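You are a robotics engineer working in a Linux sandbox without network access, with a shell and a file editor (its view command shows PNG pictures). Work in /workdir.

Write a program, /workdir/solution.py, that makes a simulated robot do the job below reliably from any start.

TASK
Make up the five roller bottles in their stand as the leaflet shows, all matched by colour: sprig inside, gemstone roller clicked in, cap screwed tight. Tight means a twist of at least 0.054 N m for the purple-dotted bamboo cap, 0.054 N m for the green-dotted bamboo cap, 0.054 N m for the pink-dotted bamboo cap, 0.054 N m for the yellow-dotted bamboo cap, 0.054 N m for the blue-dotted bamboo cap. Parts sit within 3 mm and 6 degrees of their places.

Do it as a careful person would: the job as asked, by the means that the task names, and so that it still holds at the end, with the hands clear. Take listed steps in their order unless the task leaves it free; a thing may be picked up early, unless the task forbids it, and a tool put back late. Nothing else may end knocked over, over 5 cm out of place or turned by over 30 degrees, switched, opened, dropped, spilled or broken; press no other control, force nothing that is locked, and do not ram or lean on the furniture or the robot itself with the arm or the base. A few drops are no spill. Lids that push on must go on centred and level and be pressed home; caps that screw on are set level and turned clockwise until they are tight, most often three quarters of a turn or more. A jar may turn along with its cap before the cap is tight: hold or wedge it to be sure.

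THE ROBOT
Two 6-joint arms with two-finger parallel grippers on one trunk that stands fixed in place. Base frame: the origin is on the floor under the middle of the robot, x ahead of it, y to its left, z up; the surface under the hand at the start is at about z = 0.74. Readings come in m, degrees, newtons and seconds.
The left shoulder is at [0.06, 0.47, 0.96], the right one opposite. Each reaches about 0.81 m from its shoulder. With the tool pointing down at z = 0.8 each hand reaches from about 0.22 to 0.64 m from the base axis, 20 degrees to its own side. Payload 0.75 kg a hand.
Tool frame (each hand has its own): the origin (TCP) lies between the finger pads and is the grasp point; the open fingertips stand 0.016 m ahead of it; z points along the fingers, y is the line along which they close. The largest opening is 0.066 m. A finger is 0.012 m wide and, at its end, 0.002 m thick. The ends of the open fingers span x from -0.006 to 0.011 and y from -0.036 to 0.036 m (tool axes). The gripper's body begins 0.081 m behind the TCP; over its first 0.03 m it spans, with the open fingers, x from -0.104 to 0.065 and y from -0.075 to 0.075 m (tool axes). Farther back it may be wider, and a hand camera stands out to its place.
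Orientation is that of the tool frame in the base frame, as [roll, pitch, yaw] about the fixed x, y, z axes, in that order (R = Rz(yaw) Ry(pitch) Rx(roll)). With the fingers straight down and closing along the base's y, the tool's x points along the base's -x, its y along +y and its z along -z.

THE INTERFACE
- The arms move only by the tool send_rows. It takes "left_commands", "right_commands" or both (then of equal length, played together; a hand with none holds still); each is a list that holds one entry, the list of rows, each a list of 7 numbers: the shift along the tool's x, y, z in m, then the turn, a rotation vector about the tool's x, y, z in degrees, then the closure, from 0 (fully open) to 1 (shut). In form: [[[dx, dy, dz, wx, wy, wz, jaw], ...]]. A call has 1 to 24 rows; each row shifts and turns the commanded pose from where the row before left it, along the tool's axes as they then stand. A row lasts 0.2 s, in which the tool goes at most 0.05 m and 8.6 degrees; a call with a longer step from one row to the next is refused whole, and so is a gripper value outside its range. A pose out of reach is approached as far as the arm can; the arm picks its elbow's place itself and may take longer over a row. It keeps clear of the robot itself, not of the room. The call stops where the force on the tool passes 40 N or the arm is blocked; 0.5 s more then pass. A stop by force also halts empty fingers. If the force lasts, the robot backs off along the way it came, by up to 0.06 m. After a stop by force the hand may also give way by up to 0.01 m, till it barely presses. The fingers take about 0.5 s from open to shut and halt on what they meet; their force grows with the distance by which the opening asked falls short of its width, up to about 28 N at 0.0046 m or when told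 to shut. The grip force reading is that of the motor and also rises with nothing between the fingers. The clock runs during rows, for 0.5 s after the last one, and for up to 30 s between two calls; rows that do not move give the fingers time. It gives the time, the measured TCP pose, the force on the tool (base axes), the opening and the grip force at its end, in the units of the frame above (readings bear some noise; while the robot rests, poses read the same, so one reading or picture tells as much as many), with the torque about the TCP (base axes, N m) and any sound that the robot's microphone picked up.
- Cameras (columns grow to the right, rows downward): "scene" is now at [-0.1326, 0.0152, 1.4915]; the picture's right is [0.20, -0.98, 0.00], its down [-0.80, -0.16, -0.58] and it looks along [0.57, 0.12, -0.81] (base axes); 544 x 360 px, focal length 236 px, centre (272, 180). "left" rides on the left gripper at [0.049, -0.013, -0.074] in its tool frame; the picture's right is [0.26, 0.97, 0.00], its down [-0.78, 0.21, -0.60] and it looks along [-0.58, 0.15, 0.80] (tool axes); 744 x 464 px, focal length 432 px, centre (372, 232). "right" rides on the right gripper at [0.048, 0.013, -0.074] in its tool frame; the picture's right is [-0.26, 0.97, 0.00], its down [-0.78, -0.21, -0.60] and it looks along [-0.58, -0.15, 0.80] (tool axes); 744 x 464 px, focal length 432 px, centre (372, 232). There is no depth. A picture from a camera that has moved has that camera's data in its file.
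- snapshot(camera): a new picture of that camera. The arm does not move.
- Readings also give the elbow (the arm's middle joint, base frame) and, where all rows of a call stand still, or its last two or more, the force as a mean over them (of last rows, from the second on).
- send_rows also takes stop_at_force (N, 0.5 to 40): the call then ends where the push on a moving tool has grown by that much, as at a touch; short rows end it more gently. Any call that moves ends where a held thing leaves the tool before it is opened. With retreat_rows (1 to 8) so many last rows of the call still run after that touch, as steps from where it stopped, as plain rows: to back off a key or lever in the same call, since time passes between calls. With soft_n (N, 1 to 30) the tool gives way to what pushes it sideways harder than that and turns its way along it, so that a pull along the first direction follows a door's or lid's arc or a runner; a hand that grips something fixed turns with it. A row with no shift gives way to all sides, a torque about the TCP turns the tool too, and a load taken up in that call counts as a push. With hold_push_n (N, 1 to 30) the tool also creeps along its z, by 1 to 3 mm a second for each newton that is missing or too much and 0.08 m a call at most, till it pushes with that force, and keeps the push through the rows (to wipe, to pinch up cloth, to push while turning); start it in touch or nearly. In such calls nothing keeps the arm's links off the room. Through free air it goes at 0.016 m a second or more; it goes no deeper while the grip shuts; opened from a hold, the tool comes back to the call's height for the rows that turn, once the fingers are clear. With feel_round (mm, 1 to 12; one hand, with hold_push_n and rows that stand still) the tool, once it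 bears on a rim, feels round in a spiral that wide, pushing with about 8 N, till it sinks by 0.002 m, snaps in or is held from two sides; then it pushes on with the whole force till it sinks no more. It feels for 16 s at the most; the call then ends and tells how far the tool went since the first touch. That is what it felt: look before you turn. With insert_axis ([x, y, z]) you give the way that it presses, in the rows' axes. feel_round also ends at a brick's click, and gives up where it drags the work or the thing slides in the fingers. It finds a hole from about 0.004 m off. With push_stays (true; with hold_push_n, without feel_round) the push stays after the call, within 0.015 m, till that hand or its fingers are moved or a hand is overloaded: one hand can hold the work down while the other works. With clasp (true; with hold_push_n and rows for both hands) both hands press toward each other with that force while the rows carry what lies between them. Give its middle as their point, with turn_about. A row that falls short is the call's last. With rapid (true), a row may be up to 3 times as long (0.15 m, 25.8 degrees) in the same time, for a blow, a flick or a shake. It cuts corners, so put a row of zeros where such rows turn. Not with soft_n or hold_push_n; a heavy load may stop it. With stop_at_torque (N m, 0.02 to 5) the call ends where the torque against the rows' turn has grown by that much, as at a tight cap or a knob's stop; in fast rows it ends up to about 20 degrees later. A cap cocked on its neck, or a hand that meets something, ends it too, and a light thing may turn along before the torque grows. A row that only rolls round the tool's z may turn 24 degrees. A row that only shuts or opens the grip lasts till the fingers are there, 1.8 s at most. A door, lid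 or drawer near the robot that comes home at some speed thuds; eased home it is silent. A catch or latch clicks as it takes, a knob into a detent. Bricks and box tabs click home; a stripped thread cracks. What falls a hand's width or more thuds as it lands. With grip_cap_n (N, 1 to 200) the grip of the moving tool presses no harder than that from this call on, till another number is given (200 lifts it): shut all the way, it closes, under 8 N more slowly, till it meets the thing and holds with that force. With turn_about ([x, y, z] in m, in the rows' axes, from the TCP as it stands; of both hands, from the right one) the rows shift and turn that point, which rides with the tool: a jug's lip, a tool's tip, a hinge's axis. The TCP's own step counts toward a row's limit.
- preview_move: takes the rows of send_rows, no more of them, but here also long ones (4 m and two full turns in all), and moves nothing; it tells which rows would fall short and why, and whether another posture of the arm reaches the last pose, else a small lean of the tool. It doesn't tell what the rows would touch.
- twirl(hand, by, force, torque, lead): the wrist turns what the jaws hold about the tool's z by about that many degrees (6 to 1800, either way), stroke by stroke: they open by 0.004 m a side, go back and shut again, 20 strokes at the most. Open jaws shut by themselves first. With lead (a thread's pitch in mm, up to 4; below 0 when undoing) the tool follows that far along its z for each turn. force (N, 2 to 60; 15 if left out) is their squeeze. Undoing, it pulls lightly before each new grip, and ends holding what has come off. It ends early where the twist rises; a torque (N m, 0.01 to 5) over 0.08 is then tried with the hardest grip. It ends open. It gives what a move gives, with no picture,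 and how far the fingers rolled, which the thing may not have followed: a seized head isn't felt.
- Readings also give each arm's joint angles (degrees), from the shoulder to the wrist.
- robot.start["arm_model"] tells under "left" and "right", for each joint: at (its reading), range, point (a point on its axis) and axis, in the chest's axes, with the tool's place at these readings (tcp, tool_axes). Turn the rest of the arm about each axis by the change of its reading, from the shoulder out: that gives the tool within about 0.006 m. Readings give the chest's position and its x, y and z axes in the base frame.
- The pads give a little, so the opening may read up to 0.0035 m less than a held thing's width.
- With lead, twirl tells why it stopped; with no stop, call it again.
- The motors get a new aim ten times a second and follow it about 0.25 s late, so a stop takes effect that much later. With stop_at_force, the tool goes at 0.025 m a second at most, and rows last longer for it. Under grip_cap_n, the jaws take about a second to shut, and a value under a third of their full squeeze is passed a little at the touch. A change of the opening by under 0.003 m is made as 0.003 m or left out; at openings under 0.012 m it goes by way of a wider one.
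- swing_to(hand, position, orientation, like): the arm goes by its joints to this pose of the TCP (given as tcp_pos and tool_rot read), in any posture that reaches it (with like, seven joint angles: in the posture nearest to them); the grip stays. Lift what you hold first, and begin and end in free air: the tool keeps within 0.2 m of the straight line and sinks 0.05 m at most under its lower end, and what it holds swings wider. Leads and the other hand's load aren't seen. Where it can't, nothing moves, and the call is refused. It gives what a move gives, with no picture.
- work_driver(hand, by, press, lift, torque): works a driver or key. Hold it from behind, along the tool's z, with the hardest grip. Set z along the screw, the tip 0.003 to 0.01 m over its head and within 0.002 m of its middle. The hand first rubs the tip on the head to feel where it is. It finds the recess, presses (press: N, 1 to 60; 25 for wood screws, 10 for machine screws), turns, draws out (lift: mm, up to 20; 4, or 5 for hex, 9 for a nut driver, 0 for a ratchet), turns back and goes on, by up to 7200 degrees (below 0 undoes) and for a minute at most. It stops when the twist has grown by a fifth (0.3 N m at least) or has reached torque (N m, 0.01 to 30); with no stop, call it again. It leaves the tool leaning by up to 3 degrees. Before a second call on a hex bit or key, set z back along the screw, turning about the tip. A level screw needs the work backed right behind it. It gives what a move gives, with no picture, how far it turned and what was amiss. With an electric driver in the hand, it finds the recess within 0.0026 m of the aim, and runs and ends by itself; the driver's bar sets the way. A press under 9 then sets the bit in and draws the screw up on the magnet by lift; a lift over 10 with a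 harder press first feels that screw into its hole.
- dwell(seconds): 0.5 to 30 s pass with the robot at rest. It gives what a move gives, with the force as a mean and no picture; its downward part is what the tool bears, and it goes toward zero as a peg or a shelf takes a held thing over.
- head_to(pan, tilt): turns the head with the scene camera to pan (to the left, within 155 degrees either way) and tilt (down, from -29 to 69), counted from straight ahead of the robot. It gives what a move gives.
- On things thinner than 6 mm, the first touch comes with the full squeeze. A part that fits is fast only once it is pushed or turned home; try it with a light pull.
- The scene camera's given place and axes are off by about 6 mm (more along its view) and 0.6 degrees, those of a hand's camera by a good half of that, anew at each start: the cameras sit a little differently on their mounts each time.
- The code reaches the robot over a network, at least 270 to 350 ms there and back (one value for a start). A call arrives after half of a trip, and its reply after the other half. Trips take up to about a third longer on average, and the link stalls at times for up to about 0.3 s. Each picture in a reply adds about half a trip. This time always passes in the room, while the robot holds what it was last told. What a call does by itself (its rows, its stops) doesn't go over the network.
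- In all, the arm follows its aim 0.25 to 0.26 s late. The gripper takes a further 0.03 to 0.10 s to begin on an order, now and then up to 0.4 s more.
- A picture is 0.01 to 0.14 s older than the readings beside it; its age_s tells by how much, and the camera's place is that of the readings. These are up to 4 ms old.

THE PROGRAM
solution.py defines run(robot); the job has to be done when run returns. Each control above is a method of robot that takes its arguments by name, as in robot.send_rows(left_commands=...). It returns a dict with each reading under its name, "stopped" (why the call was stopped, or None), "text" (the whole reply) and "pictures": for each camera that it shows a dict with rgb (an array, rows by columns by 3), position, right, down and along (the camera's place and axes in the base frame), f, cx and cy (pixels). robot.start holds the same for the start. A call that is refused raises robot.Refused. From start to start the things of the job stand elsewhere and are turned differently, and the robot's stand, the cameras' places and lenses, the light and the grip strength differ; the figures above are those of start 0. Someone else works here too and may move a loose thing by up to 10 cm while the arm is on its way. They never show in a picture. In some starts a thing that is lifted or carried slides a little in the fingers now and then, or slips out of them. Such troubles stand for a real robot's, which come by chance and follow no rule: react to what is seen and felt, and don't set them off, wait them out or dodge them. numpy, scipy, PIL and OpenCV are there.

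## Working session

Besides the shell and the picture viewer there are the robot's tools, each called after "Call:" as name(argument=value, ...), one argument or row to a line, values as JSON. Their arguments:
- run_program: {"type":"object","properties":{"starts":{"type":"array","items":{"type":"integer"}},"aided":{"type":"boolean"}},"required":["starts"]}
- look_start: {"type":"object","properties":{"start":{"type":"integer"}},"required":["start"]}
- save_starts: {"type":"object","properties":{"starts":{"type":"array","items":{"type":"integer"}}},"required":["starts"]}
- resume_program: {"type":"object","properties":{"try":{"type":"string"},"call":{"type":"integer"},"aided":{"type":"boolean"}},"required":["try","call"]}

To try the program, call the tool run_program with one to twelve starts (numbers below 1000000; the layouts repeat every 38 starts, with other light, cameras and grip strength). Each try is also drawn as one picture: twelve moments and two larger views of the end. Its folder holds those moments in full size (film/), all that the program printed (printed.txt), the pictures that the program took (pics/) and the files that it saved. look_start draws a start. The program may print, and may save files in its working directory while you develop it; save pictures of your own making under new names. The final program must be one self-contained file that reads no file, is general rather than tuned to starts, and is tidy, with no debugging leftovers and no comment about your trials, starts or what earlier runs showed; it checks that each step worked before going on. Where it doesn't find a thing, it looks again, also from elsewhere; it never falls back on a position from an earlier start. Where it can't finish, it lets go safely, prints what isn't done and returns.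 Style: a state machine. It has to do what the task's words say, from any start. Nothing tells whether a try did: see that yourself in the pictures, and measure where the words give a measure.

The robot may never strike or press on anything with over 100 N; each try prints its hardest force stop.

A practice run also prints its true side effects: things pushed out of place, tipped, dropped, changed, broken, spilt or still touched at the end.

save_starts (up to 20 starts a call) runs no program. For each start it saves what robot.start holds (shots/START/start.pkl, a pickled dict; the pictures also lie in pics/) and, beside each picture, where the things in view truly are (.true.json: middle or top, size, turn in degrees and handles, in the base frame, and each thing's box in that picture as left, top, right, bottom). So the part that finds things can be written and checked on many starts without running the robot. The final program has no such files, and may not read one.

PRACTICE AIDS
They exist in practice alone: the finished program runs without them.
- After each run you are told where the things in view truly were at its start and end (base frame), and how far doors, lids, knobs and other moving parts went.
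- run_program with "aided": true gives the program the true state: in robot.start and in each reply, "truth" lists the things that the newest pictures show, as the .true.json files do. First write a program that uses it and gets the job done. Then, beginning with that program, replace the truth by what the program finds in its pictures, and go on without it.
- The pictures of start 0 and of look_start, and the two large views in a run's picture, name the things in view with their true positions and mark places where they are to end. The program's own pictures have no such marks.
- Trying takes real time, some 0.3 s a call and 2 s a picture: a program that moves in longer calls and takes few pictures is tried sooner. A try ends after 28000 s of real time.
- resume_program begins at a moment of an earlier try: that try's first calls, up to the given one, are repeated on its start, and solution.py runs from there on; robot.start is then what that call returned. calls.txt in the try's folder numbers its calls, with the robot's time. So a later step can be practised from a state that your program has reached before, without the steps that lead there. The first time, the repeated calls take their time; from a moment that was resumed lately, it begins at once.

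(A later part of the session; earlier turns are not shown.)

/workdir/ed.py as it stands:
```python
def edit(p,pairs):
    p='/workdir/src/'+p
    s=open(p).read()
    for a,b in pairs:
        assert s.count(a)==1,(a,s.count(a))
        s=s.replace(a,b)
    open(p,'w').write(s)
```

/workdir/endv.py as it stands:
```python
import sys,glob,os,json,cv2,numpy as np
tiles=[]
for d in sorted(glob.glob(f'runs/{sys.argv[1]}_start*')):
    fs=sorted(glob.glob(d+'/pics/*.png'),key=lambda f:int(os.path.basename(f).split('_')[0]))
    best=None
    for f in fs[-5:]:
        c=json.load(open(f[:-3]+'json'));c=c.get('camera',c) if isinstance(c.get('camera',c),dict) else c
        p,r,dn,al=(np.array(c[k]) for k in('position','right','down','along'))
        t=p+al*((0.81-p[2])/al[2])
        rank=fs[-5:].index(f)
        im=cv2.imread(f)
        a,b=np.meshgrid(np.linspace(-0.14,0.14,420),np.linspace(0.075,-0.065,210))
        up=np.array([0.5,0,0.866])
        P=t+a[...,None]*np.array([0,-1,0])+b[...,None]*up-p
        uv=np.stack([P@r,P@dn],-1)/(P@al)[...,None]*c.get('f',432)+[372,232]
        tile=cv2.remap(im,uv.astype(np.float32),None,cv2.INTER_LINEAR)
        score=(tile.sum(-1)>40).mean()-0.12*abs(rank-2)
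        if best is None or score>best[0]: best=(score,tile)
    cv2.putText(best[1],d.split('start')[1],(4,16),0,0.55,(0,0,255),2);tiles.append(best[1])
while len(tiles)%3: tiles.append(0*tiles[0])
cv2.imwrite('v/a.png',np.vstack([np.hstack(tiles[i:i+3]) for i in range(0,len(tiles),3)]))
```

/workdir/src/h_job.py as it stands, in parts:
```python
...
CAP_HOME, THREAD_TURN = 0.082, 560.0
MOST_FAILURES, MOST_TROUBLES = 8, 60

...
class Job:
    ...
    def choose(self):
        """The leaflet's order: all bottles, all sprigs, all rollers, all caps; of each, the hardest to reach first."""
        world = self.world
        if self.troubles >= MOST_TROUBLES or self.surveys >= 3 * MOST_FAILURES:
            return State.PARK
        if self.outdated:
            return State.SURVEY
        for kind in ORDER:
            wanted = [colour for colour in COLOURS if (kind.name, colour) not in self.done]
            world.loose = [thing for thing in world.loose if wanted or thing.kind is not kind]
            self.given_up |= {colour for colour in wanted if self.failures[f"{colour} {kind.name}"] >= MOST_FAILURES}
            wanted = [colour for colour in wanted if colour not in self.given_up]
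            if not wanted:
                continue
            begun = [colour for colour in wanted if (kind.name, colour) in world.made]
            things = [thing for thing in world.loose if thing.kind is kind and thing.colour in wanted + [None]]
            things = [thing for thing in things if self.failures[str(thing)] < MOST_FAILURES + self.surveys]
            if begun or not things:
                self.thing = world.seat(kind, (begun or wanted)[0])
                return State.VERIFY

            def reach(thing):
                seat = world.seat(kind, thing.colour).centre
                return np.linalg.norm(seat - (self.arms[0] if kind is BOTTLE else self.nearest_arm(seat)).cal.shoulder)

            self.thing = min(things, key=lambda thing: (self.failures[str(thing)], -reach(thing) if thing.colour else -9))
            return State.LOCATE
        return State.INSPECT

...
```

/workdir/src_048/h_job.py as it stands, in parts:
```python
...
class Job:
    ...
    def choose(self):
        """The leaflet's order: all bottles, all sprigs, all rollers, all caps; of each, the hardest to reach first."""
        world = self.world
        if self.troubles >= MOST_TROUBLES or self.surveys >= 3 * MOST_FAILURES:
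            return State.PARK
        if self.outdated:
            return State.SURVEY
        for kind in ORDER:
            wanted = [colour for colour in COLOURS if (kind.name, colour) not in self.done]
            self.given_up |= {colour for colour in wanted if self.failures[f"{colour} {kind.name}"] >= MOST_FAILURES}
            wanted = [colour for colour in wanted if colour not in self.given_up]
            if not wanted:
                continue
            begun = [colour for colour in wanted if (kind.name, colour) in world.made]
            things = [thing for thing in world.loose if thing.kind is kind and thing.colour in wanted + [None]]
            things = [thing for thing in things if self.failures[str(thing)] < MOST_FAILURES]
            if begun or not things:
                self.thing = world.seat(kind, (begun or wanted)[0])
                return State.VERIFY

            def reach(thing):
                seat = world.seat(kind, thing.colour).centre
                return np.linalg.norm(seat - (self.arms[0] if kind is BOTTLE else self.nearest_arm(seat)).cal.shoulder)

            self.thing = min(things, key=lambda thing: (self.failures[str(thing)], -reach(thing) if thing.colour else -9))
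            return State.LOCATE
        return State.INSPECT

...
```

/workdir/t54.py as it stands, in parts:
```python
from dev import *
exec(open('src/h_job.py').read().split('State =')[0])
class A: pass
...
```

View /workdir/v/a.png

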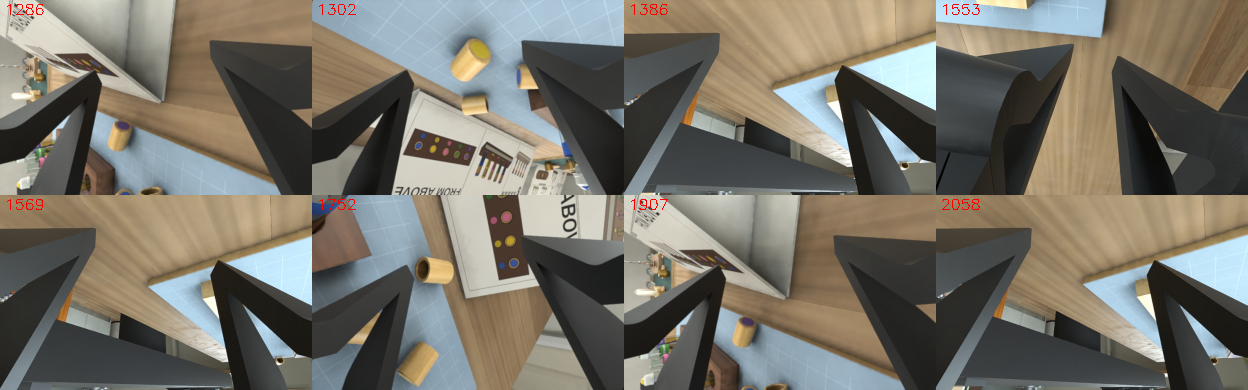

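```bash
cd /workdir; python - <<'E'
from ed import edit
edit('h_job.py',[("< MOST_FAILURES + self.surveys]","< MOST_FAILURES]"),
("MOST_FAILURES, MOST_TROUBLES = 8, 60","MOST_FAILURES, MOST_SURVEYS, MOST_TROUBLES = 8, 32, 60"),
("self.surveys >= 3 * MOST_FAILURES","self.surveys >= MOST_SURVEYS")])
E
./fin.sh; diff final_050.py solution.py; cp solution.py final_052.py; python -c "import solution"; rm -rf runs/03*/pics runs/02*/pics
```

```text
unused def inspect
unused def recover
unused def park
unused def report
2244 lines; over 140: 0 max 138
1765c1765
< MOST_FAILURES, MOST_TROUBLES = 8, 60
---
> MOST_FAILURES, MOST_SURVEYS, MOST_TROUBLES = 8, 32, 60
1993c1993
<         if self.troubles >= MOST_TROUBLES or self.surveys >= 3 * MOST_FAILURES:
---
>         if self.troubles >= MOST_TROUBLES or self.surveys >= MOST_SURVEYS:
2006c2006
<             things = [thing for thing in things if self.failures[str(thing)] < MOST_FAILURES + self.surveys]
---
>             things = [thing for thing in things if self.failures[str(thing)] < MOST_FAILURES]
```

Call:
run_program(
  starts=[2282,2285,2288,2291,2294,2297,2300,2302,2306,2308,2312,2314],
  aided=false,
)

```text
start 2282: the program ran to its end; ended at 3517 s after 2088 calls; force stops 0; side effects: none; picture: runs/052_start2282/film.png
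truly, at the start (base frame, m): lavender roller bottle middle [0.344, 0.287, 0.793], turned 69.0 degrees; lavender sprig middle [0.3, 0.279, 0.78], turned -90.0 degrees; rosemary roller bottle middle [0.475, 0.414, 0.752], turned -180.0 degrees; heather roller bottle middle [0.475, 0.137, 0.793], turned 163.0 degrees; goldenrod roller bottle middle [0.412, 0.244, 0.793], turned -1.0 degrees; goldenrod sprig middle [0.3, 0.315, 0.78], turned -90.0 degrees; cornflower roller bottle middle [0.485, 0.297, 0.793], turned -61.0 degrees; purple-dotted bamboo cap middle [0.436, -0.143, 0.76], turned 73.0 degrees; jade roller ball middle [0.499, -0.214, 0.756], turned 13.0 degrees; green-dotted bamboo cap middle [0.501, -0.282, 0.76], turned -34.0 degrees; rose quartz roller ball middle [0.531, -0.106, 0.747], turned 107.0 degrees; pink-dotted bamboo cap middle [0.395, -0.215, 0.764], turned -90.0 degrees; citrine roller ball middle [0.378, -0.271, 0.756], turned -120.0 degrees; yellow-dotted bamboo cap middle [0.436, -0.186, 0.761], turned 157.0 degrees; lapis roller ball middle [0.359, -0.11, 0.756], turned -25.0 degrees; blue-dotted bamboo cap middle [0.373, -0.164, 0.761], turned -178.0 degrees
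truly, at the end (base frame, m): lavender roller bottle middle [0.418, 0.13, 0.799], turned 133.0 degrees; lavender sprig middle [0.419, 0.132, 0.79], turned -62.0 degrees; rosemary roller bottle middle [0.418, 0.083, 0.799], turned -45.0 degrees; rosemary sprig middle [0.419, 0.083, 0.789], turned -159.0 degrees; heather roller bottle middle [0.417, 0.037, 0.799], turned 90.0 degrees; heather sprig middle [0.417, 0.039, 0.79], turned -67.0 degrees; goldenrod roller bottle middle [0.417, -0.009, 0.799], turned 102.0 degrees; goldenrod sprig middle [0.417, -0.008, 0.79], turned 34.0 degrees; cornflower roller bottle middle [0.418, -0.056, 0.799], turned -48.0 degrees; cornflower sprig middle [0.417, -0.056, 0.79], turned -53.0 degrees; purple-dotted bamboo cap middle [0.418, 0.13, 0.846], turned 159.0 degrees; green-dotted bamboo cap middle [0.418, 0.083, 0.846], turned -23.0 degrees; pink-dotted bamboo cap middle [0.417, 0.037, 0.846], turned -113.0 degrees; yellow-dotted bamboo cap middle [0.417, -0.009, 0.846], turned -19.0 degrees; blue-dotted bamboo cap middle [0.418, -0.056, 0.846], turned -109.0 degrees; candle cup middle [0.48, 0.495, 0.766], turned -90.0 degrees
insert (yellow bottle): it doesn't go down
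All five bottles are made up.

start 2285: the program ran to its end; ended at 2824 s after 1707 calls; force stops 0; side effects: none; picture: runs/052_start2285/film.png
truly, at the start (base frame, m): lavender roller bottle middle [0.528, 0.321, 0.793], turned -93.0 degrees; lavender sprig middle [0.4, 0.279, 0.78], turned -90.0 degrees; rosemary roller bottle middle [0.611, 0.305, 0.793], turned -12.0 degrees; rosemary sprig middle [0.4, 0.171, 0.78], turned -90.0 degrees; heather roller bottle middle [0.608, 0.176, 0.793], turned 22.0 degrees; heather sprig middle [0.4, 0.243, 0.78], turned -90.0 degrees; goldenrod roller bottle middle [0.465, 0.199, 0.793], turned -110.0 degrees; goldenrod sprig middle [0.4, 0.315, 0.78], turned -90.0 degrees; cornflower roller bottle middle [0.611, 0.228, 0.793], turned -162.0 degrees; cornflower sprig middle [0.4, 0.207, 0.78], turned -90.0 degrees; amethyst roller ball middle [0.447, -0.184, 0.756], turned 169.0 degrees; purple-dotted bamboo cap middle [0.612, -0.123, 0.76], turned -113.0 degrees; jade roller ball middle [0.405, -0.325, 0.747], turned -70.0 degrees; green-dotted bamboo cap middle [0.585, -0.231, 0.761], turned -56.0 degrees; rose quartz roller ball middle [0.529, 0.188, 0.756], turned 77.0 degrees; pink-dotted bamboo cap middle [0.455, -0.232, 0.761], turned 95.0 degrees
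truly, at the end (base frame, m): lavender roller bottle middle [0.518, 0.129, 0.799], turned 75.0 degrees; rosemary roller bottle middle [0.516, 0.083, 0.799], turned -78.0 degrees; heather roller bottle middle [0.516, 0.038, 0.799], turned -47.0 degrees; heather sprig middle [0.515, 0.038, 0.789], turned 127.0 degrees; goldenrod roller bottle middle [0.514, -0.008, 0.799], turned 71.0 degrees; goldenrod sprig middle [0.514, -0.007, 0.789], turned 31.0 degrees; cornflower roller bottle middle [0.515, -0.054, 0.799], turned 100.0 degrees; cornflower sprig middle [0.515, -0.056, 0.79], turned 87.0 degrees; purple-dotted bamboo cap middle [0.518, 0.129, 0.846], turned -80.0 degrees; green-dotted bamboo cap middle [0.516, 0.083, 0.846], turned -76.0 degrees; pink-dotted bamboo cap middle [0.516, 0.038, 0.846], turned -95.0 degrees; yellow-dotted bamboo cap middle [0.514, -0.008, 0.846], turned -3.0 degrees; blue-dotted bamboo cap middle [0.515, -0.054, 0.846], turned -59.0 degrees; candle cup middle [0.58, 0.495, 0.766], turned -90.0 degrees; cream candle middle [0.57, 0.648, 0.799], turned -90.0 degrees; drip dish middle [0.58, 0.57, 0.756], turned -90.0 degrees
All five bottles are made up.

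start 2288: the program ran to its end; ended at 2737 s after 1698 calls; force stops 0; side effects: none; picture: runs/052_start2288/film.png
truly, at the start (base frame, m): lavender roller bottle middle [0.502, 0.33, 0.793], turned 63.0 degrees; lavender sprig middle [0.4, 0.279, 0.78], turned -90.0 degrees; rosemary roller bottle middle [0.552, 0.339, 0.793], turned 3.0 degrees; rosemary sprig middle [0.4, 0.171, 0.78], turned -90.0 degrees; heather roller bottle middle [0.56, 0.2, 0.793], turned -88.0 degrees; heather sprig middle [0.4, 0.243, 0.78], turned -90.0 degrees; goldenrod roller bottle middle [0.443, 0.192, 0.793], turned 46.0 degrees; goldenrod sprig middle [0.4, 0.315, 0.78], turned -90.0 degrees; cornflower roller bottle middle [0.606, 0.235, 0.793], turned -177.0 degrees; cornflower sprig middle [0.4, 0.207, 0.78], turned -90.0 degrees; purple-dotted bamboo cap middle [0.603, -0.127, 0.76], turned 60.0 degrees; jade roller ball middle [0.351, -0.149, 0.756], turned 112.0 degrees; green-dotted bamboo cap middle [0.609, -0.233, 0.76], turned 73.0 degrees; rose quartz roller ball middle [0.521, -0.295, 0.747], turned -116.0 degrees; pink-dotted bamboo cap middle [0.439, -0.255, 0.761], turned 80.0 degrees; citrine roller ball middle [0.302, -0.268, 0.747], turned 172.0 degrees
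truly, at the end (base frame, m): heather roller bottle middle [0.518, 0.036, 0.799], turned -139.0 degrees; heather sprig middle [0.518, 0.037, 0.789], turned 166.0 degrees; goldenrod roller bottle middle [0.518, -0.01, 0.799], turned -138.0 degrees; goldenrod sprig middle [0.517, -0.01, 0.789], turned 89.0 degrees; cornflower roller bottle middle [0.517, -0.056, 0.799], turned 66.0 degrees; cornflower sprig middle [0.518, -0.054, 0.79], turned -143.0 degrees; purple-dotted bamboo cap middle [0.519, 0.127, 0.846], turned -117.0 degrees; green-dotted bamboo cap middle [0.518, 0.081, 0.846], turned -83.0 degrees; pink-dotted bamboo cap middle [0.518, 0.036, 0.846], turned -8.0 degrees; yellow-dotted bamboo cap middle [0.518, -0.01, 0.846], turned -11.0 degrees; blue-dotted bamboo cap middle [0.517, -0.056, 0.846], turned -14.0 degrees; candle cup middle [0.58, 0.495, 0.766], turned -90.0 degrees; cream candle middle [0.57, 0.648, 0.799], turned -90.0 degrees; drip dish middle [0.58, 0.57, 0.756], turned -90.0 degrees
All five bottles are made up.

start 2291: the program ran to its end; ended at 3384 s after 2067 calls; force stops 0; side effects: none; picture: runs/052_start2291/film.png
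truly, at the start (base frame, m): lavender roller bottle middle [0.489, 0.402, 0.793], turned -8.0 degrees; rosemary roller bottle middle [0.582, 0.427, 0.793], turned 83.0 degrees; heather roller bottle middle [0.582, 0.27, 0.793], turned 45.0 degrees; goldenrod roller bottle middle [0.528, 0.304, 0.793], turned 130.0 degrees; cornflower roller bottle middle [0.611, 0.379, 0.793], turned -57.0 degrees; purple-dotted bamboo cap middle [0.587, -0.027, 0.761], turned -45.0 degrees; jade roller ball middle [0.439, -0.134, 0.756], turned -91.0 degrees; green-dotted bamboo cap middle [0.549, -0.232, 0.752], turned -178.0 degrees; rose quartz roller ball middle [0.533, -0.083, 0.756], turned -74.0 degrees; pink-dotted bamboo cap middle [0.493, -0.201, 0.752], turned -91.0 degrees; citrine roller ball middle [0.53, -0.123, 0.756], turned -75.0 degrees; yellow-dotted bamboo cap middle [0.587, -0.117, 0.761], turned 29.0 degrees; lapis roller ball middle [0.327, 0.063, 0.749], turned 172.0 degrees; blue-dotted bamboo cap middle [0.49, -0.021, 0.761], turned -94.0 degrees; blue work board middle [0.475, 0.135, 0.753], turned -90.0 degrees; roller bottle stand middle [0.515, 0.135, 0.763], turned -90.0 degrees
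truly, at the end (base frame, m): lavender roller bottle middle [0.52, 0.229, 0.799], turned 162.0 degrees; lavender sprig middle [0.52, 0.23, 0.79], turned -142.0 degrees; rosemary roller bottle middle [0.519, 0.182, 0.799], turned 11.0 degrees; rosemary sprig middle [0.52, 0.182, 0.79], turned 122.0 degrees; heather roller bottle middle [0.519, 0.136, 0.799], turned -30.0 degrees; heather sprig middle [0.516, 0.137, 0.79], turned 53.0 degrees; goldenrod roller bottle middle [0.518, 0.09, 0.799], turned 45.0 degrees; goldenrod sprig middle [0.518, 0.089, 0.789], turned 101.0 degrees; cornflower roller bottle middle [0.519, 0.045, 0.799], turned -139.0 degrees; cornflower sprig middle [0.519, 0.046, 0.789], turned 52.0 degrees; purple-dotted bamboo cap middle [0.52, 0.229, 0.846], turned -176.0 degrees; green-dotted bamboo cap middle [0.519, 0.182, 0.846], turned 1.0 degrees; pink-dotted bamboo cap middle [0.519, 0.136, 0.846], turned 130.0 degrees; yellow-dotted bamboo cap middle [0.518, 0.09, 0.846], turned -139.0 degrees; blue-dotted bamboo cap middle [0.519, 0.045, 0.846], turned 116.0 degrees; candle cup middle [0.58, 0.595, 0.766], turned -90.0 degrees
pick (blue roller): the fingers didn't get round the part
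pick (blue roller): the fingers didn't get round the part
pick (blue roller): the fingers didn't get round the part
pick (a cap): it isn't where it was
All five bottles are made up.

start 2294: the program ran to its end; ended at 2660 s after 1640 calls; force stops 0; side effects: none; picture: runs/052_start2294/film.png
truly, at the start (base frame, m): lavender roller bottle middle [0.47, 0.279, 0.793], turned 0.0 degrees; lavender sprig middle [0.4, 0.279, 0.78], turned -90.0 degrees; rosemary roller bottle middle [0.592, 0.309, 0.793], turned 158.0 degrees; rosemary sprig middle [0.4, 0.171, 0.78], turned -90.0 degrees; heather roller bottle middle [0.586, 0.13, 0.793], turned -54.0 degrees; heather sprig middle [0.4, 0.243, 0.78], turned -90.0 degrees; goldenrod roller bottle middle [0.441, 0.238, 0.793], turned -55.0 degrees; goldenrod sprig middle [0.4, 0.315, 0.78], turned -90.0 degrees; cornflower roller bottle middle [0.57, 0.255, 0.793], turned -66.0 degrees; cornflower sprig middle [0.4, 0.207, 0.78], turned -90.0 degrees; amethyst roller ball middle [0.429, -0.258, 0.756], turned -111.0 degrees; purple-dotted bamboo cap middle [0.574, -0.109, 0.761], turned 9.0 degrees; jade roller ball middle [0.344, -0.21, 0.756], turned -144.0 degrees; green-dotted bamboo cap middle [0.592, -0.255, 0.761], turned 97.0 degrees; rose quartz roller ball middle [0.432, -0.298, 0.747], turned -37.0 degrees; pink-dotted bamboo cap middle [0.474, -0.281, 0.76], turned -1.0 degrees
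truly, at the end (base frame, m): lavender roller bottle middle [0.514, 0.128, 0.799], turned 167.0 degrees; rosemary roller bottle middle [0.514, 0.083, 0.799], turned 93.0 degrees; heather roller bottle middle [0.514, 0.036, 0.799], turned -106.0 degrees; heather sprig middle [0.514, 0.036, 0.789], turned 68.0 degrees; goldenrod roller bottle middle [0.514, -0.008, 0.799], turned 102.0 degrees; goldenrod sprig middle [0.514, -0.009, 0.789], turned 93.0 degrees; cornflower roller bottle middle [0.515, -0.055, 0.799], turned 130.0 degrees; cornflower sprig middle [0.515, -0.054, 0.789], turned 166.0 degrees; purple-dotted bamboo cap middle [0.514, 0.128, 0.847], turned 178.0 degrees; green-dotted bamboo cap middle [0.514, 0.083, 0.847], turned -74.0 degrees; pink-dotted bamboo cap middle [0.514, 0.036, 0.846], turned -16.0 degrees; yellow-dotted bamboo cap middle [0.514, -0.008, 0.846], turned -62.0 degrees; blue-dotted bamboo cap middle [0.515, -0.055, 0.846], turned -14.0 degrees; candle cup middle [0.58, 0.495, 0.766], turned -90.0 degrees; cream candle middle [0.57, 0.648, 0.799], turned -90.0 degrees; drip dish middle [0.58, 0.57, 0.756], turned -90.0 degrees
All five bottles are made up.

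start 2297: the program ran to its end; ended at 3203 s after 1944 calls; force stops 0; side effects: none; picture: runs/052_start2297/film.png
truly, at the start (base frame, m): lavender roller bottle middle [0.44, 0.437, 0.793], turned -24.0 degrees; rosemary roller bottle middle [0.551, 0.507, 0.784], turned 2.0 degrees; heather roller bottle middle [0.51, 0.3, 0.793], turned -88.0 degrees; goldenrod roller bottle middle [0.468, 0.324, 0.793], turned -144.0 degrees; cornflower roller bottle middle [0.495, 0.369, 0.793], turned -93.0 degrees; purple-dotted bamboo cap middle [0.51, -0.03, 0.764], turned -90.0 degrees; jade roller ball middle [0.377, -0.142, 0.756], turned 169.0 degrees; green-dotted bamboo cap middle [0.56, -0.175, 0.76], turned 47.0 degrees; rose quartz roller ball middle [0.392, -0.182, 0.756], turned -30.0 degrees; pink-dotted bamboo cap middle [0.412, -0.101, 0.761], turned 89.0 degrees; citrine roller ball middle [0.321, 0.116, 0.756], turned -92.0 degrees; yellow-dotted bamboo cap middle [0.553, -0.045, 0.761], turned 29.0 degrees; lapis roller ball middle [0.447, -0.039, 0.756], turned 171.0 degrees; blue-dotted bamboo cap middle [0.405, -0.03, 0.761], turned 36.0 degrees; candle cup middle [0.53, 0.595, 0.766], turned -90.0 degrees; blue work board middle [0.425, 0.135, 0.753], turned -90.0 degrees
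truly, at the end (base frame, m): lavender roller bottle middle [0.473, 0.227, 0.799], turned 137.0 degrees; rosemary roller bottle middle [0.473, 0.179, 0.799], turned 148.0 degrees; rosemary sprig middle [0.473, 0.179, 0.789], turned 133.0 degrees; heather roller bottle middle [0.473, 0.133, 0.799], turned 74.0 degrees; goldenrod roller bottle middle [0.474, 0.087, 0.799], turned -135.0 degrees; goldenrod sprig middle [0.474, 0.088, 0.79], turned 93.0 degrees; cornflower roller bottle middle [0.472, 0.041, 0.799], turned -73.0 degrees; cornflower sprig middle [0.473, 0.041, 0.789], turned 77.0 degrees; purple-dotted bamboo cap middle [0.473, 0.227, 0.846], turned -158.0 degrees; green-dotted bamboo cap middle [0.473, 0.179, 0.846], turned 162.0 degrees; pink-dotted bamboo cap middle [0.473, 0.133, 0.846], turned 160.0 degrees; yellow-dotted bamboo cap middle [0.474, 0.087, 0.846], turned -134.0 degrees; blue-dotted bamboo cap middle [0.472, 0.041, 0.846], turned -89.0 degrees; candle cup middle [0.53, 0.595, 0.766], turned -90.0 degrees
pick (yellow roller): it isn't where it was
plan (yellow roller): there is no way to take it
All five bottles are made up.

start 2300: the program ran to its end; ended at 2943 s after 1681 calls; force stops 0; side effects: none; picture: runs/052_start2300/film.png
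truly, at the start (base frame, m): lavender roller bottle middle [0.463, 0.264, 0.793], turned -166.0 degrees; lavender sprig middle [0.4, 0.279, 0.78], turned -90.0 degrees; rosemary roller bottle middle [0.609, 0.307, 0.793], turned -1.0 degrees; heather roller bottle middle [0.598, 0.129, 0.793], turned -137.0 degrees; heather sprig middle [0.4, 0.243, 0.78], turned -90.0 degrees; goldenrod roller bottle middle [0.459, 0.209, 0.793], turned 169.0 degrees; goldenrod sprig middle [0.4, 0.315, 0.78], turned -90.0 degrees; cornflower roller bottle middle [0.591, 0.268, 0.793], turned -12.0 degrees; cornflower sprig middle [0.4, 0.207, 0.78], turned -90.0 degrees; amethyst roller ball middle [0.569, -0.317, 0.747], turned 179.0 degrees; purple-dotted bamboo cap middle [0.603, -0.143, 0.761], turned -59.0 degrees; jade roller ball middle [0.383, -0.04, 0.756], turned -135.0 degrees; green-dotted bamboo cap middle [0.59, -0.249, 0.761], turned -3.0 degrees; pink-dotted bamboo cap middle [0.511, -0.209, 0.761], turned 87.0 degrees; citrine roller ball middle [0.452, -0.179, 0.756], turned 121.0 degrees; yellow-dotted bamboo cap middle [0.593, -0.202, 0.761], turned -16.0 degrees
truly, at the end (base frame, m): lavender roller bottle middle [0.518, 0.128, 0.799], turned -108.0 degrees; lavender sprig middle [0.518, 0.128, 0.789], turned -94.0 degrees; rosemary roller bottle middle [0.518, 0.083, 0.799], turned -76.0 degrees; rosemary sprig middle [0.516, 0.085, 0.79], turned -24.0 degrees; heather roller bottle middle [0.517, 0.036, 0.799], turned 164.0 degrees; heather sprig middle [0.518, 0.035, 0.79], turned -67.0 degrees; goldenrod roller bottle middle [0.517, -0.009, 0.799], turned -19.0 degrees; goldenrod sprig middle [0.52, -0.01, 0.79], turned -45.0 degrees; cornflower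 roller bottle middle [0.516, -0.055, 0.799], turned -169.0 degrees; cornflower sprig middle [0.516, -0.055, 0.79], turned -71.0 degrees; purple-dotted bamboo cap middle [0.518, 0.128, 0.846], turned -146.0 degrees; green-dotted bamboo cap middle [0.518, 0.083, 0.846], turned -88.0 degrees; pink-dotted bamboo cap middle [0.517, 0.036, 0.846], turned -15.0 degrees; yellow-dotted bamboo cap middle [0.517, -0.009, 0.846], turned -73.0 degrees; blue-dotted bamboo cap middle [0.516, -0.055, 0.846], turned -37.0 degrees; candle cup middle [0.58, 0.495, 0.766], turned -90.0 degrees
All five bottles are made up.

start 2302: the program ran to its end; ended at 2876 s after 1653 calls; force stops 0; side effects: none; picture: runs/052_start2302/film.png
truly, at the start (base frame, m): lavender roller bottle middle [0.453, 0.351, 0.793], turned 41.0 degrees; lavender sprig middle [0.35, 0.279, 0.78], turned -90.0 degrees; rosemary roller bottle middle [0.522, 0.409, 0.784], turned -152.0 degrees; heather roller bottle middle [0.616, 0.198, 0.751], turned -90.0 degrees; heather sprig middle [0.35, 0.243, 0.78], turned -90.0 degrees; goldenrod roller bottle middle [0.384, 0.263, 0.793], turned -23.0 degrees; goldenrod sprig middle [0.35, 0.315, 0.78], turned -90.0 degrees; cornflower roller bottle middle [0.546, 0.276, 0.793], turned 140.0 degrees; cornflower sprig middle [0.35, 0.207, 0.78], turned -90.0 degrees; purple-dotted bamboo cap middle [0.502, -0.117, 0.76], turned 23.0 degrees; green-dotted bamboo cap middle [0.515, -0.24, 0.764], turned -90.0 degrees; pink-dotted bamboo cap middle [0.466, -0.227, 0.761], turned -103.0 degrees; yellow-dotted bamboo cap middle [0.55, -0.198, 0.761], turned -20.0 degrees; blue-dotted bamboo cap middle [0.44, -0.155, 0.764], turned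 -90.0 degrees; blue work board middle [0.425, 0.035, 0.753], turned -90.0 degrees; roller bottle stand middle [0.465, 0.035, 0.763], turned -90.0 degrees
truly, at the end (base frame, m): lavender roller bottle middle [0.467, 0.133, 0.799], turned -165.0 degrees; rosemary roller bottle middle [0.467, 0.086, 0.799], turned 5.0 degrees; rosemary sprig middle [0.466, 0.089, 0.79], turned 179.0 degrees; heather roller bottle middle [0.466, 0.041, 0.799], turned 165.0 degrees; heather sprig middle [0.466, 0.042, 0.789], turned -165.0 degrees; goldenrod roller bottle middle [0.466, -0.005, 0.799], turned 130.0 degrees; goldenrod sprig middle [0.466, -0.006, 0.79], turned 37.0 degrees; cornflower roller bottle middle [0.466, -0.051, 0.799], turned -31.0 degrees; cornflower sprig middle [0.467, -0.053, 0.79], turned 74.0 degrees; purple-dotted bamboo cap middle [0.467, 0.133, 0.846], turned -170.0 degrees; green-dotted bamboo cap middle [0.467, 0.086, 0.846], turned -47.0 degrees; pink-dotted bamboo cap middle [0.466, 0.041, 0.846], turned -51.0 degrees; yellow-dotted bamboo cap middle [0.466, -0.005, 0.846], turned -20.0 degrees; blue-dotted bamboo cap middle [0.466, -0.051, 0.846], turned -83.0 degrees; candle cup middle [0.53, 0.495, 0.766], turned -90.0 degrees; cream candle middle [0.52, 0.648, 0.799], turned -90.0 degrees
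All five bottles are made up.

start 2306: the program ran to its end; ended at 2961 s after 1770 calls; force stops 0; side effects: none; picture: runs/052_start2306/film.png
truly, at the start (base frame, m): lavender roller bottle middle [0.511, 0.285, 0.793], turned 159.0 degrees; lavender sprig middle [0.4, 0.279, 0.78], turned -90.0 degrees; rosemary roller bottle middle [0.565, 0.287, 0.793], turned 10.0 degrees; heather roller bottle middle [0.601, 0.183, 0.793], turned 104.0 degrees; goldenrod roller bottle middle [0.463, 0.225, 0.793], turned -48.0 degrees; goldenrod sprig middle [0.4, 0.315, 0.78], turned -90.0 degrees; cornflower roller bottle middle [0.59, 0.238, 0.793], turned 14.0 degrees; purple-dotted bamboo cap middle [0.602, -0.133, 0.76], turned 51.0 degrees; green-dotted bamboo cap middle [0.536, -0.232, 0.761], turned -9.0 degrees; pink-dotted bamboo cap middle [0.493, -0.324, 0.752], turned 166.0 degrees; citrine roller ball middle [0.554, -0.169, 0.756], turned -111.0 degrees; yellow-dotted bamboo cap middle [0.605, -0.208, 0.76], turned 84.0 degrees; lapis roller ball middle [0.437, -0.035, 0.756], turned -13.0 degrees; blue-dotted bamboo cap middle [0.455, -0.145, 0.761], turned 75.0 degrees; roller bottle stand middle [0.515, 0.035, 0.763], turned -90.0 degrees; blue work board middle [0.475, 0.035, 0.753], turned -90.0 degrees
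truly, at the end (base frame, m): lavender roller bottle middle [0.52, 0.125, 0.799], turned 106.0 degrees; rosemary roller bottle middle [0.522, 0.08, 0.799], turned -55.0 degrees; heather roller bottle middle [0.521, 0.033, 0.799], turned 46.0 degrees; heather sprig middle [0.521, 0.035, 0.79], turned -59.0 degrees; goldenrod roller bottle middle [0.521, -0.012, 0.799], turned 9.0 degrees; goldenrod sprig middle [0.52, -0.013, 0.79], turned 2.0 degrees; cornflower roller bottle middle [0.523, -0.058, 0.799], turned -110.0 degrees; cornflower sprig middle [0.522, -0.058, 0.79], turned -42.0 degrees; purple-dotted bamboo cap middle [0.52, 0.125, 0.846], turned -158.0 degrees; green-dotted bamboo cap middle [0.522, 0.08, 0.846], turned -77.0 degrees; pink-dotted bamboo cap middle [0.521, 0.033, 0.846], turned -22.0 degrees; yellow-dotted bamboo cap middle [0.522, -0.012, 0.846], turned -4.0 degrees; blue-dotted bamboo cap middle [0.523, -0.058, 0.846], turned -2.0 degrees; candle cup middle [0.58, 0.495, 0.766], turned -90.0 degrees; cream candle middle [0.57, 0.648, 0.799], turned -90.0 degrees; drip dish middle [0.58, 0.57, 0.756], turned -90.0 degrees
All five bottles are made up.

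start 2308: the program ran to its end; ended at 3394 s after 2019 calls; force stops 0; side effects: none; picture: runs/052_start2308/film.png
truly, at the start (base frame, m): lavender roller bottle middle [0.448, 0.266, 0.793], turned 89.0 degrees; lavender sprig middle [0.4, 0.279, 0.78], turned -90.0 degrees; rosemary roller bottle middle [0.536, 0.295, 0.793], turned 23.0 degrees; rosemary sprig middle [0.4, 0.171, 0.78], turned -90.0 degrees; heather roller bottle middle [0.582, 0.209, 0.793], turned 83.0 degrees; heather sprig middle [0.4, 0.243, 0.78], turned -90.0 degrees; goldenrod roller bottle middle [0.49, 0.225, 0.793], turned -77.0 degrees; goldenrod sprig middle [0.4, 0.315, 0.78], turned -90.0 degrees; cornflower roller bottle middle [0.605, 0.268, 0.793], turned -13.0 degrees; cornflower sprig middle [0.4, 0.207, 0.78], turned -90.0 degrees; amethyst roller ball middle [0.632, -0.15, 0.747], turned -52.0 degrees; purple-dotted bamboo cap middle [0.56, -0.13, 0.764], turned -90.0 degrees; jade roller ball middle [0.37, -0.268, 0.756], turned -90.0 degrees; green-dotted bamboo cap middle [0.603, -0.225, 0.761], turned 24.0 degrees; pink-dotted bamboo cap middle [0.493, -0.253, 0.761], turned 93.0 degrees; yellow-dotted bamboo cap middle [0.566, -0.179, 0.761], turned -5.0 degrees
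truly, at the end (base frame, m): lavender roller bottle middle [0.518, 0.126, 0.799], turned 77.0 degrees; rosemary roller bottle middle [0.518, 0.08, 0.799], turned -43.0 degrees; heather roller bottle middle [0.518, 0.035, 0.799], turned 16.0 degrees; heather sprig middle [0.519, 0.035, 0.789], turned -32.0 degrees; goldenrod roller bottle middle [0.519, -0.01, 0.799], turned 104.0 degrees; goldenrod sprig middle [0.519, -0.01, 0.789], turned 10.0 degrees; cornflower roller bottle middle [0.519, -0.057, 0.799], turned -28.0 degrees; cornflower sprig middle [0.519, -0.057, 0.789], turned -5.0 degrees; purple-dotted bamboo cap middle [0.518, 0.126, 0.846], turned -157.0 degrees; green-dotted bamboo cap middle [0.518, 0.08, 0.846], turned -144.0 degrees; pink-dotted bamboo cap middle [0.518, 0.035, 0.846], turned -119.0 degrees; yellow-dotted bamboo cap middle [0.519, -0.01, 0.846], turned -39.0 degrees; blue-dotted bamboo cap middle [0.519, -0.057, 0.846], turned 13.0 degrees; candle cup middle [0.58, 0.495, 0.766], turned -90.0 degrees; cream candle middle [0.57, 0.648, 0.799], turned -90.0 degrees; drip dish middle [0.58, 0.57, 0.756], turned -90.0 degrees
pick (pink roller): it isn't where it was
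All five bottles are made up.

start 2312: the program ran to its end; ended at 2864 s after 1733 calls; force stops 0; side effects: none; picture: runs/052_start2312/film.png
truly, at the start (base frame, m): lavender roller bottle middle [0.514, 0.318, 0.793], turned 152.0 degrees; lavender sprig middle [0.4, 0.279, 0.78], turned -90.0 degrees; rosemary roller bottle middle [0.606, 0.351, 0.793], turned 77.0 degrees; rosemary sprig middle [0.4, 0.171, 0.78], turned -90.0 degrees; heather roller bottle middle [0.6, 0.168, 0.793], turned -29.0 degrees; heather sprig middle [0.4, 0.243, 0.78], turned -90.0 degrees; goldenrod roller bottle middle [0.445, 0.236, 0.793], turned -131.0 degrees; goldenrod sprig middle [0.4, 0.315, 0.78], turned -90.0 degrees; cornflower roller bottle middle [0.6, 0.263, 0.793], turned -33.0 degrees; cornflower sprig middle [0.4, 0.207, 0.78], turned -90.0 degrees; amethyst roller ball middle [0.406, -0.037, 0.756], turned -174.0 degrees; purple-dotted bamboo cap middle [0.573, -0.13, 0.76], turned 60.0 degrees; jade roller ball middle [0.322, -0.089, 0.747], turned -158.0 degrees; green-dotted bamboo cap middle [0.585, -0.254, 0.761], turned 46.0 degrees; rose quartz roller ball middle [0.397, -0.334, 0.747], turned -49.0 degrees; pink-dotted bamboo cap middle [0.527, -0.244, 0.761], turned 44.0 degrees
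truly, at the end (base frame, m): lavender roller bottle middle [0.521, 0.127, 0.799], turned 99.0 degrees; lavender sprig middle [0.521, 0.128, 0.79], turned 62.0 degrees; rosemary roller bottle middle [0.519, 0.081, 0.799], turned -15.0 degrees; rosemary sprig middle [0.521, 0.08, 0.79], turned -35.0 degrees; heather roller bottle middle [0.52, 0.036, 0.799], turned -79.0 degrees; heather sprig middle [0.519, 0.036, 0.789], turned 5.0 degrees; goldenrod roller bottle middle [0.519, -0.01, 0.799], turned 38.0 degrees; goldenrod sprig middle [0.518, -0.009, 0.79], turned -14.0 degrees; cornflower roller bottle middle [0.518, -0.057, 0.799], turned 180.0 degrees; cornflower sprig middle [0.519, -0.058, 0.79], turned -35.0 degrees; purple-dotted bamboo cap middle [0.521, 0.127, 0.846], turned -62.0 degrees; green-dotted bamboo cap middle [0.519, 0.081, 0.846], turned -115.0 degrees; pink-dotted bamboo cap middle [0.52, 0.036, 0.846], turned -107.0 degrees; yellow-dotted bamboo cap middle [0.519, -0.01, 0.846], turned 86.0 degrees; blue-dotted bamboo cap middle [0.518, -0.057, 0.846], turned -30.0 degrees; candle cup middle [0.58, 0.495, 0.766], turned -90.0 degrees
All five bottles are made up.

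start 2314: the program ran to its end; ended at 3129 s after 1899 calls; force stops 0; side effects: none; picture: runs/052_start2314/film.png
truly, at the start (base frame, m): lavender roller bottle middle [0.48, 0.435, 0.784], turned 101.0 degrees; lavender sprig middle [0.4, 0.279, 0.78], turned -90.0 degrees; rosemary roller bottle middle [0.578, 0.396, 0.784], turned 95.0 degrees; heather roller bottle middle [0.589, 0.21, 0.793], turned 24.0 degrees; goldenrod roller bottle middle [0.491, 0.238, 0.793], turned -6.0 degrees; goldenrod sprig middle [0.4, 0.315, 0.78], turned -90.0 degrees; cornflower roller bottle middle [0.555, 0.254, 0.793], turned 123.0 degrees; purple-dotted bamboo cap middle [0.579, -0.125, 0.761], turned -124.0 degrees; jade roller ball middle [0.362, -0.185, 0.756], turned 99.0 degrees; green-dotted bamboo cap middle [0.565, -0.24, 0.764], turned -90.0 degrees; rose quartz roller ball middle [0.363, -0.268, 0.756], turned 162.0 degrees; pink-dotted bamboo cap middle [0.475, -0.196, 0.761], turned 105.0 degrees; citrine roller ball middle [0.638, -0.187, 0.747], turned -18.0 degrees; yellow-dotted bamboo cap middle [0.551, -0.194, 0.761], turned 28.0 degrees; blue-dotted bamboo cap middle [0.451, -0.068, 0.761], turned -15.0 degrees; blue work board middle [0.475, 0.035, 0.753], turned -90.0 degrees
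truly, at the end (base frame, m): lavender roller bottle middle [0.519, 0.125, 0.799], turned -107.0 degrees; heather roller bottle middle [0.518, 0.034, 0.799], turned -46.0 degrees; heather sprig middle [0.518, 0.035, 0.79], turned 113.0 degrees; goldenrod roller bottle middle [0.519, -0.012, 0.799], turned 155.0 degrees; goldenrod sprig middle [0.519, -0.012, 0.789], turned 49.0 degrees; cornflower roller bottle middle [0.518, -0.058, 0.799], turned 132.0 degrees; cornflower sprig middle [0.519, -0.057, 0.79], turned -31.0 degrees; purple-dotted bamboo cap middle [0.519, 0.125, 0.846], turned -54.0 degrees; green-dotted bamboo cap middle [0.519, 0.08, 0.846], turned 87.0 degrees; pink-dotted bamboo cap middle [0.518, 0.034, 0.846], turned -17.0 degrees; yellow-dotted bamboo cap middle [0.519, -0.012, 0.846], turned -17.0 degrees; blue-dotted bamboo cap middle [0.518, -0.058, 0.846], turned -18.0 degrees; candle cup middle [0.58, 0.495, 0.766], turned -90.0 degrees; cream candle middle [0.57, 0.648, 0.799], turned -90.0 degrees; drip dish middle [0.58, 0.57, 0.756], turned -90.0 degrees; green candle middle [0.57, 0.693, 0.799], turned -90.0 degrees
screw (pink cap): the fingers didn't get round the part
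All five bottles are made up.
```

```bash
cd /workdir && cmp solution.py final_052.py && echo same && wc -l solution.py && python endv.py 052; ls -la v/a.png; ls | head -80
```

```text
same
2243 solution.py
-rw-r--r-- 1 agent agent 1601882 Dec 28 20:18 v/a.png
b.sh
cal.pkl
ck.py
deck.pkl
dev.py
ed.py
endv.py
fin.sh
final_050.py
final_052.py
kin0.py
lg.sh
mock.py
mont.py
mv.py
pics
plot.py
runs
sh.py
shots
solution.py
src
src_031
src_045
src_046
src_047
src_048
start0
stats_.py
sv.py
t1.py
t10.py
t11.py
t12.py
t13.py
t14.py
t15.py
t16.py
t17.py
t2.py
t20.py
t21.py
t22.py
t23.py
t24.py
t25.py
t26.py
t27.py
t28.py
t29.py
t3.py
t30.py
t31.py
t32.py
t33.py
t34.py
t35.py
t36.py
t37.py
t4.py
t40.py
t41.py
t42.py
t43.py
t44.py
t45.py
t46.py
t47.py
t48.py
t49.py
t5.py
t50.py
t51.py
t52.py
t53.py
t54.py
t55.py
t56.py
t57.py
t58.py
```

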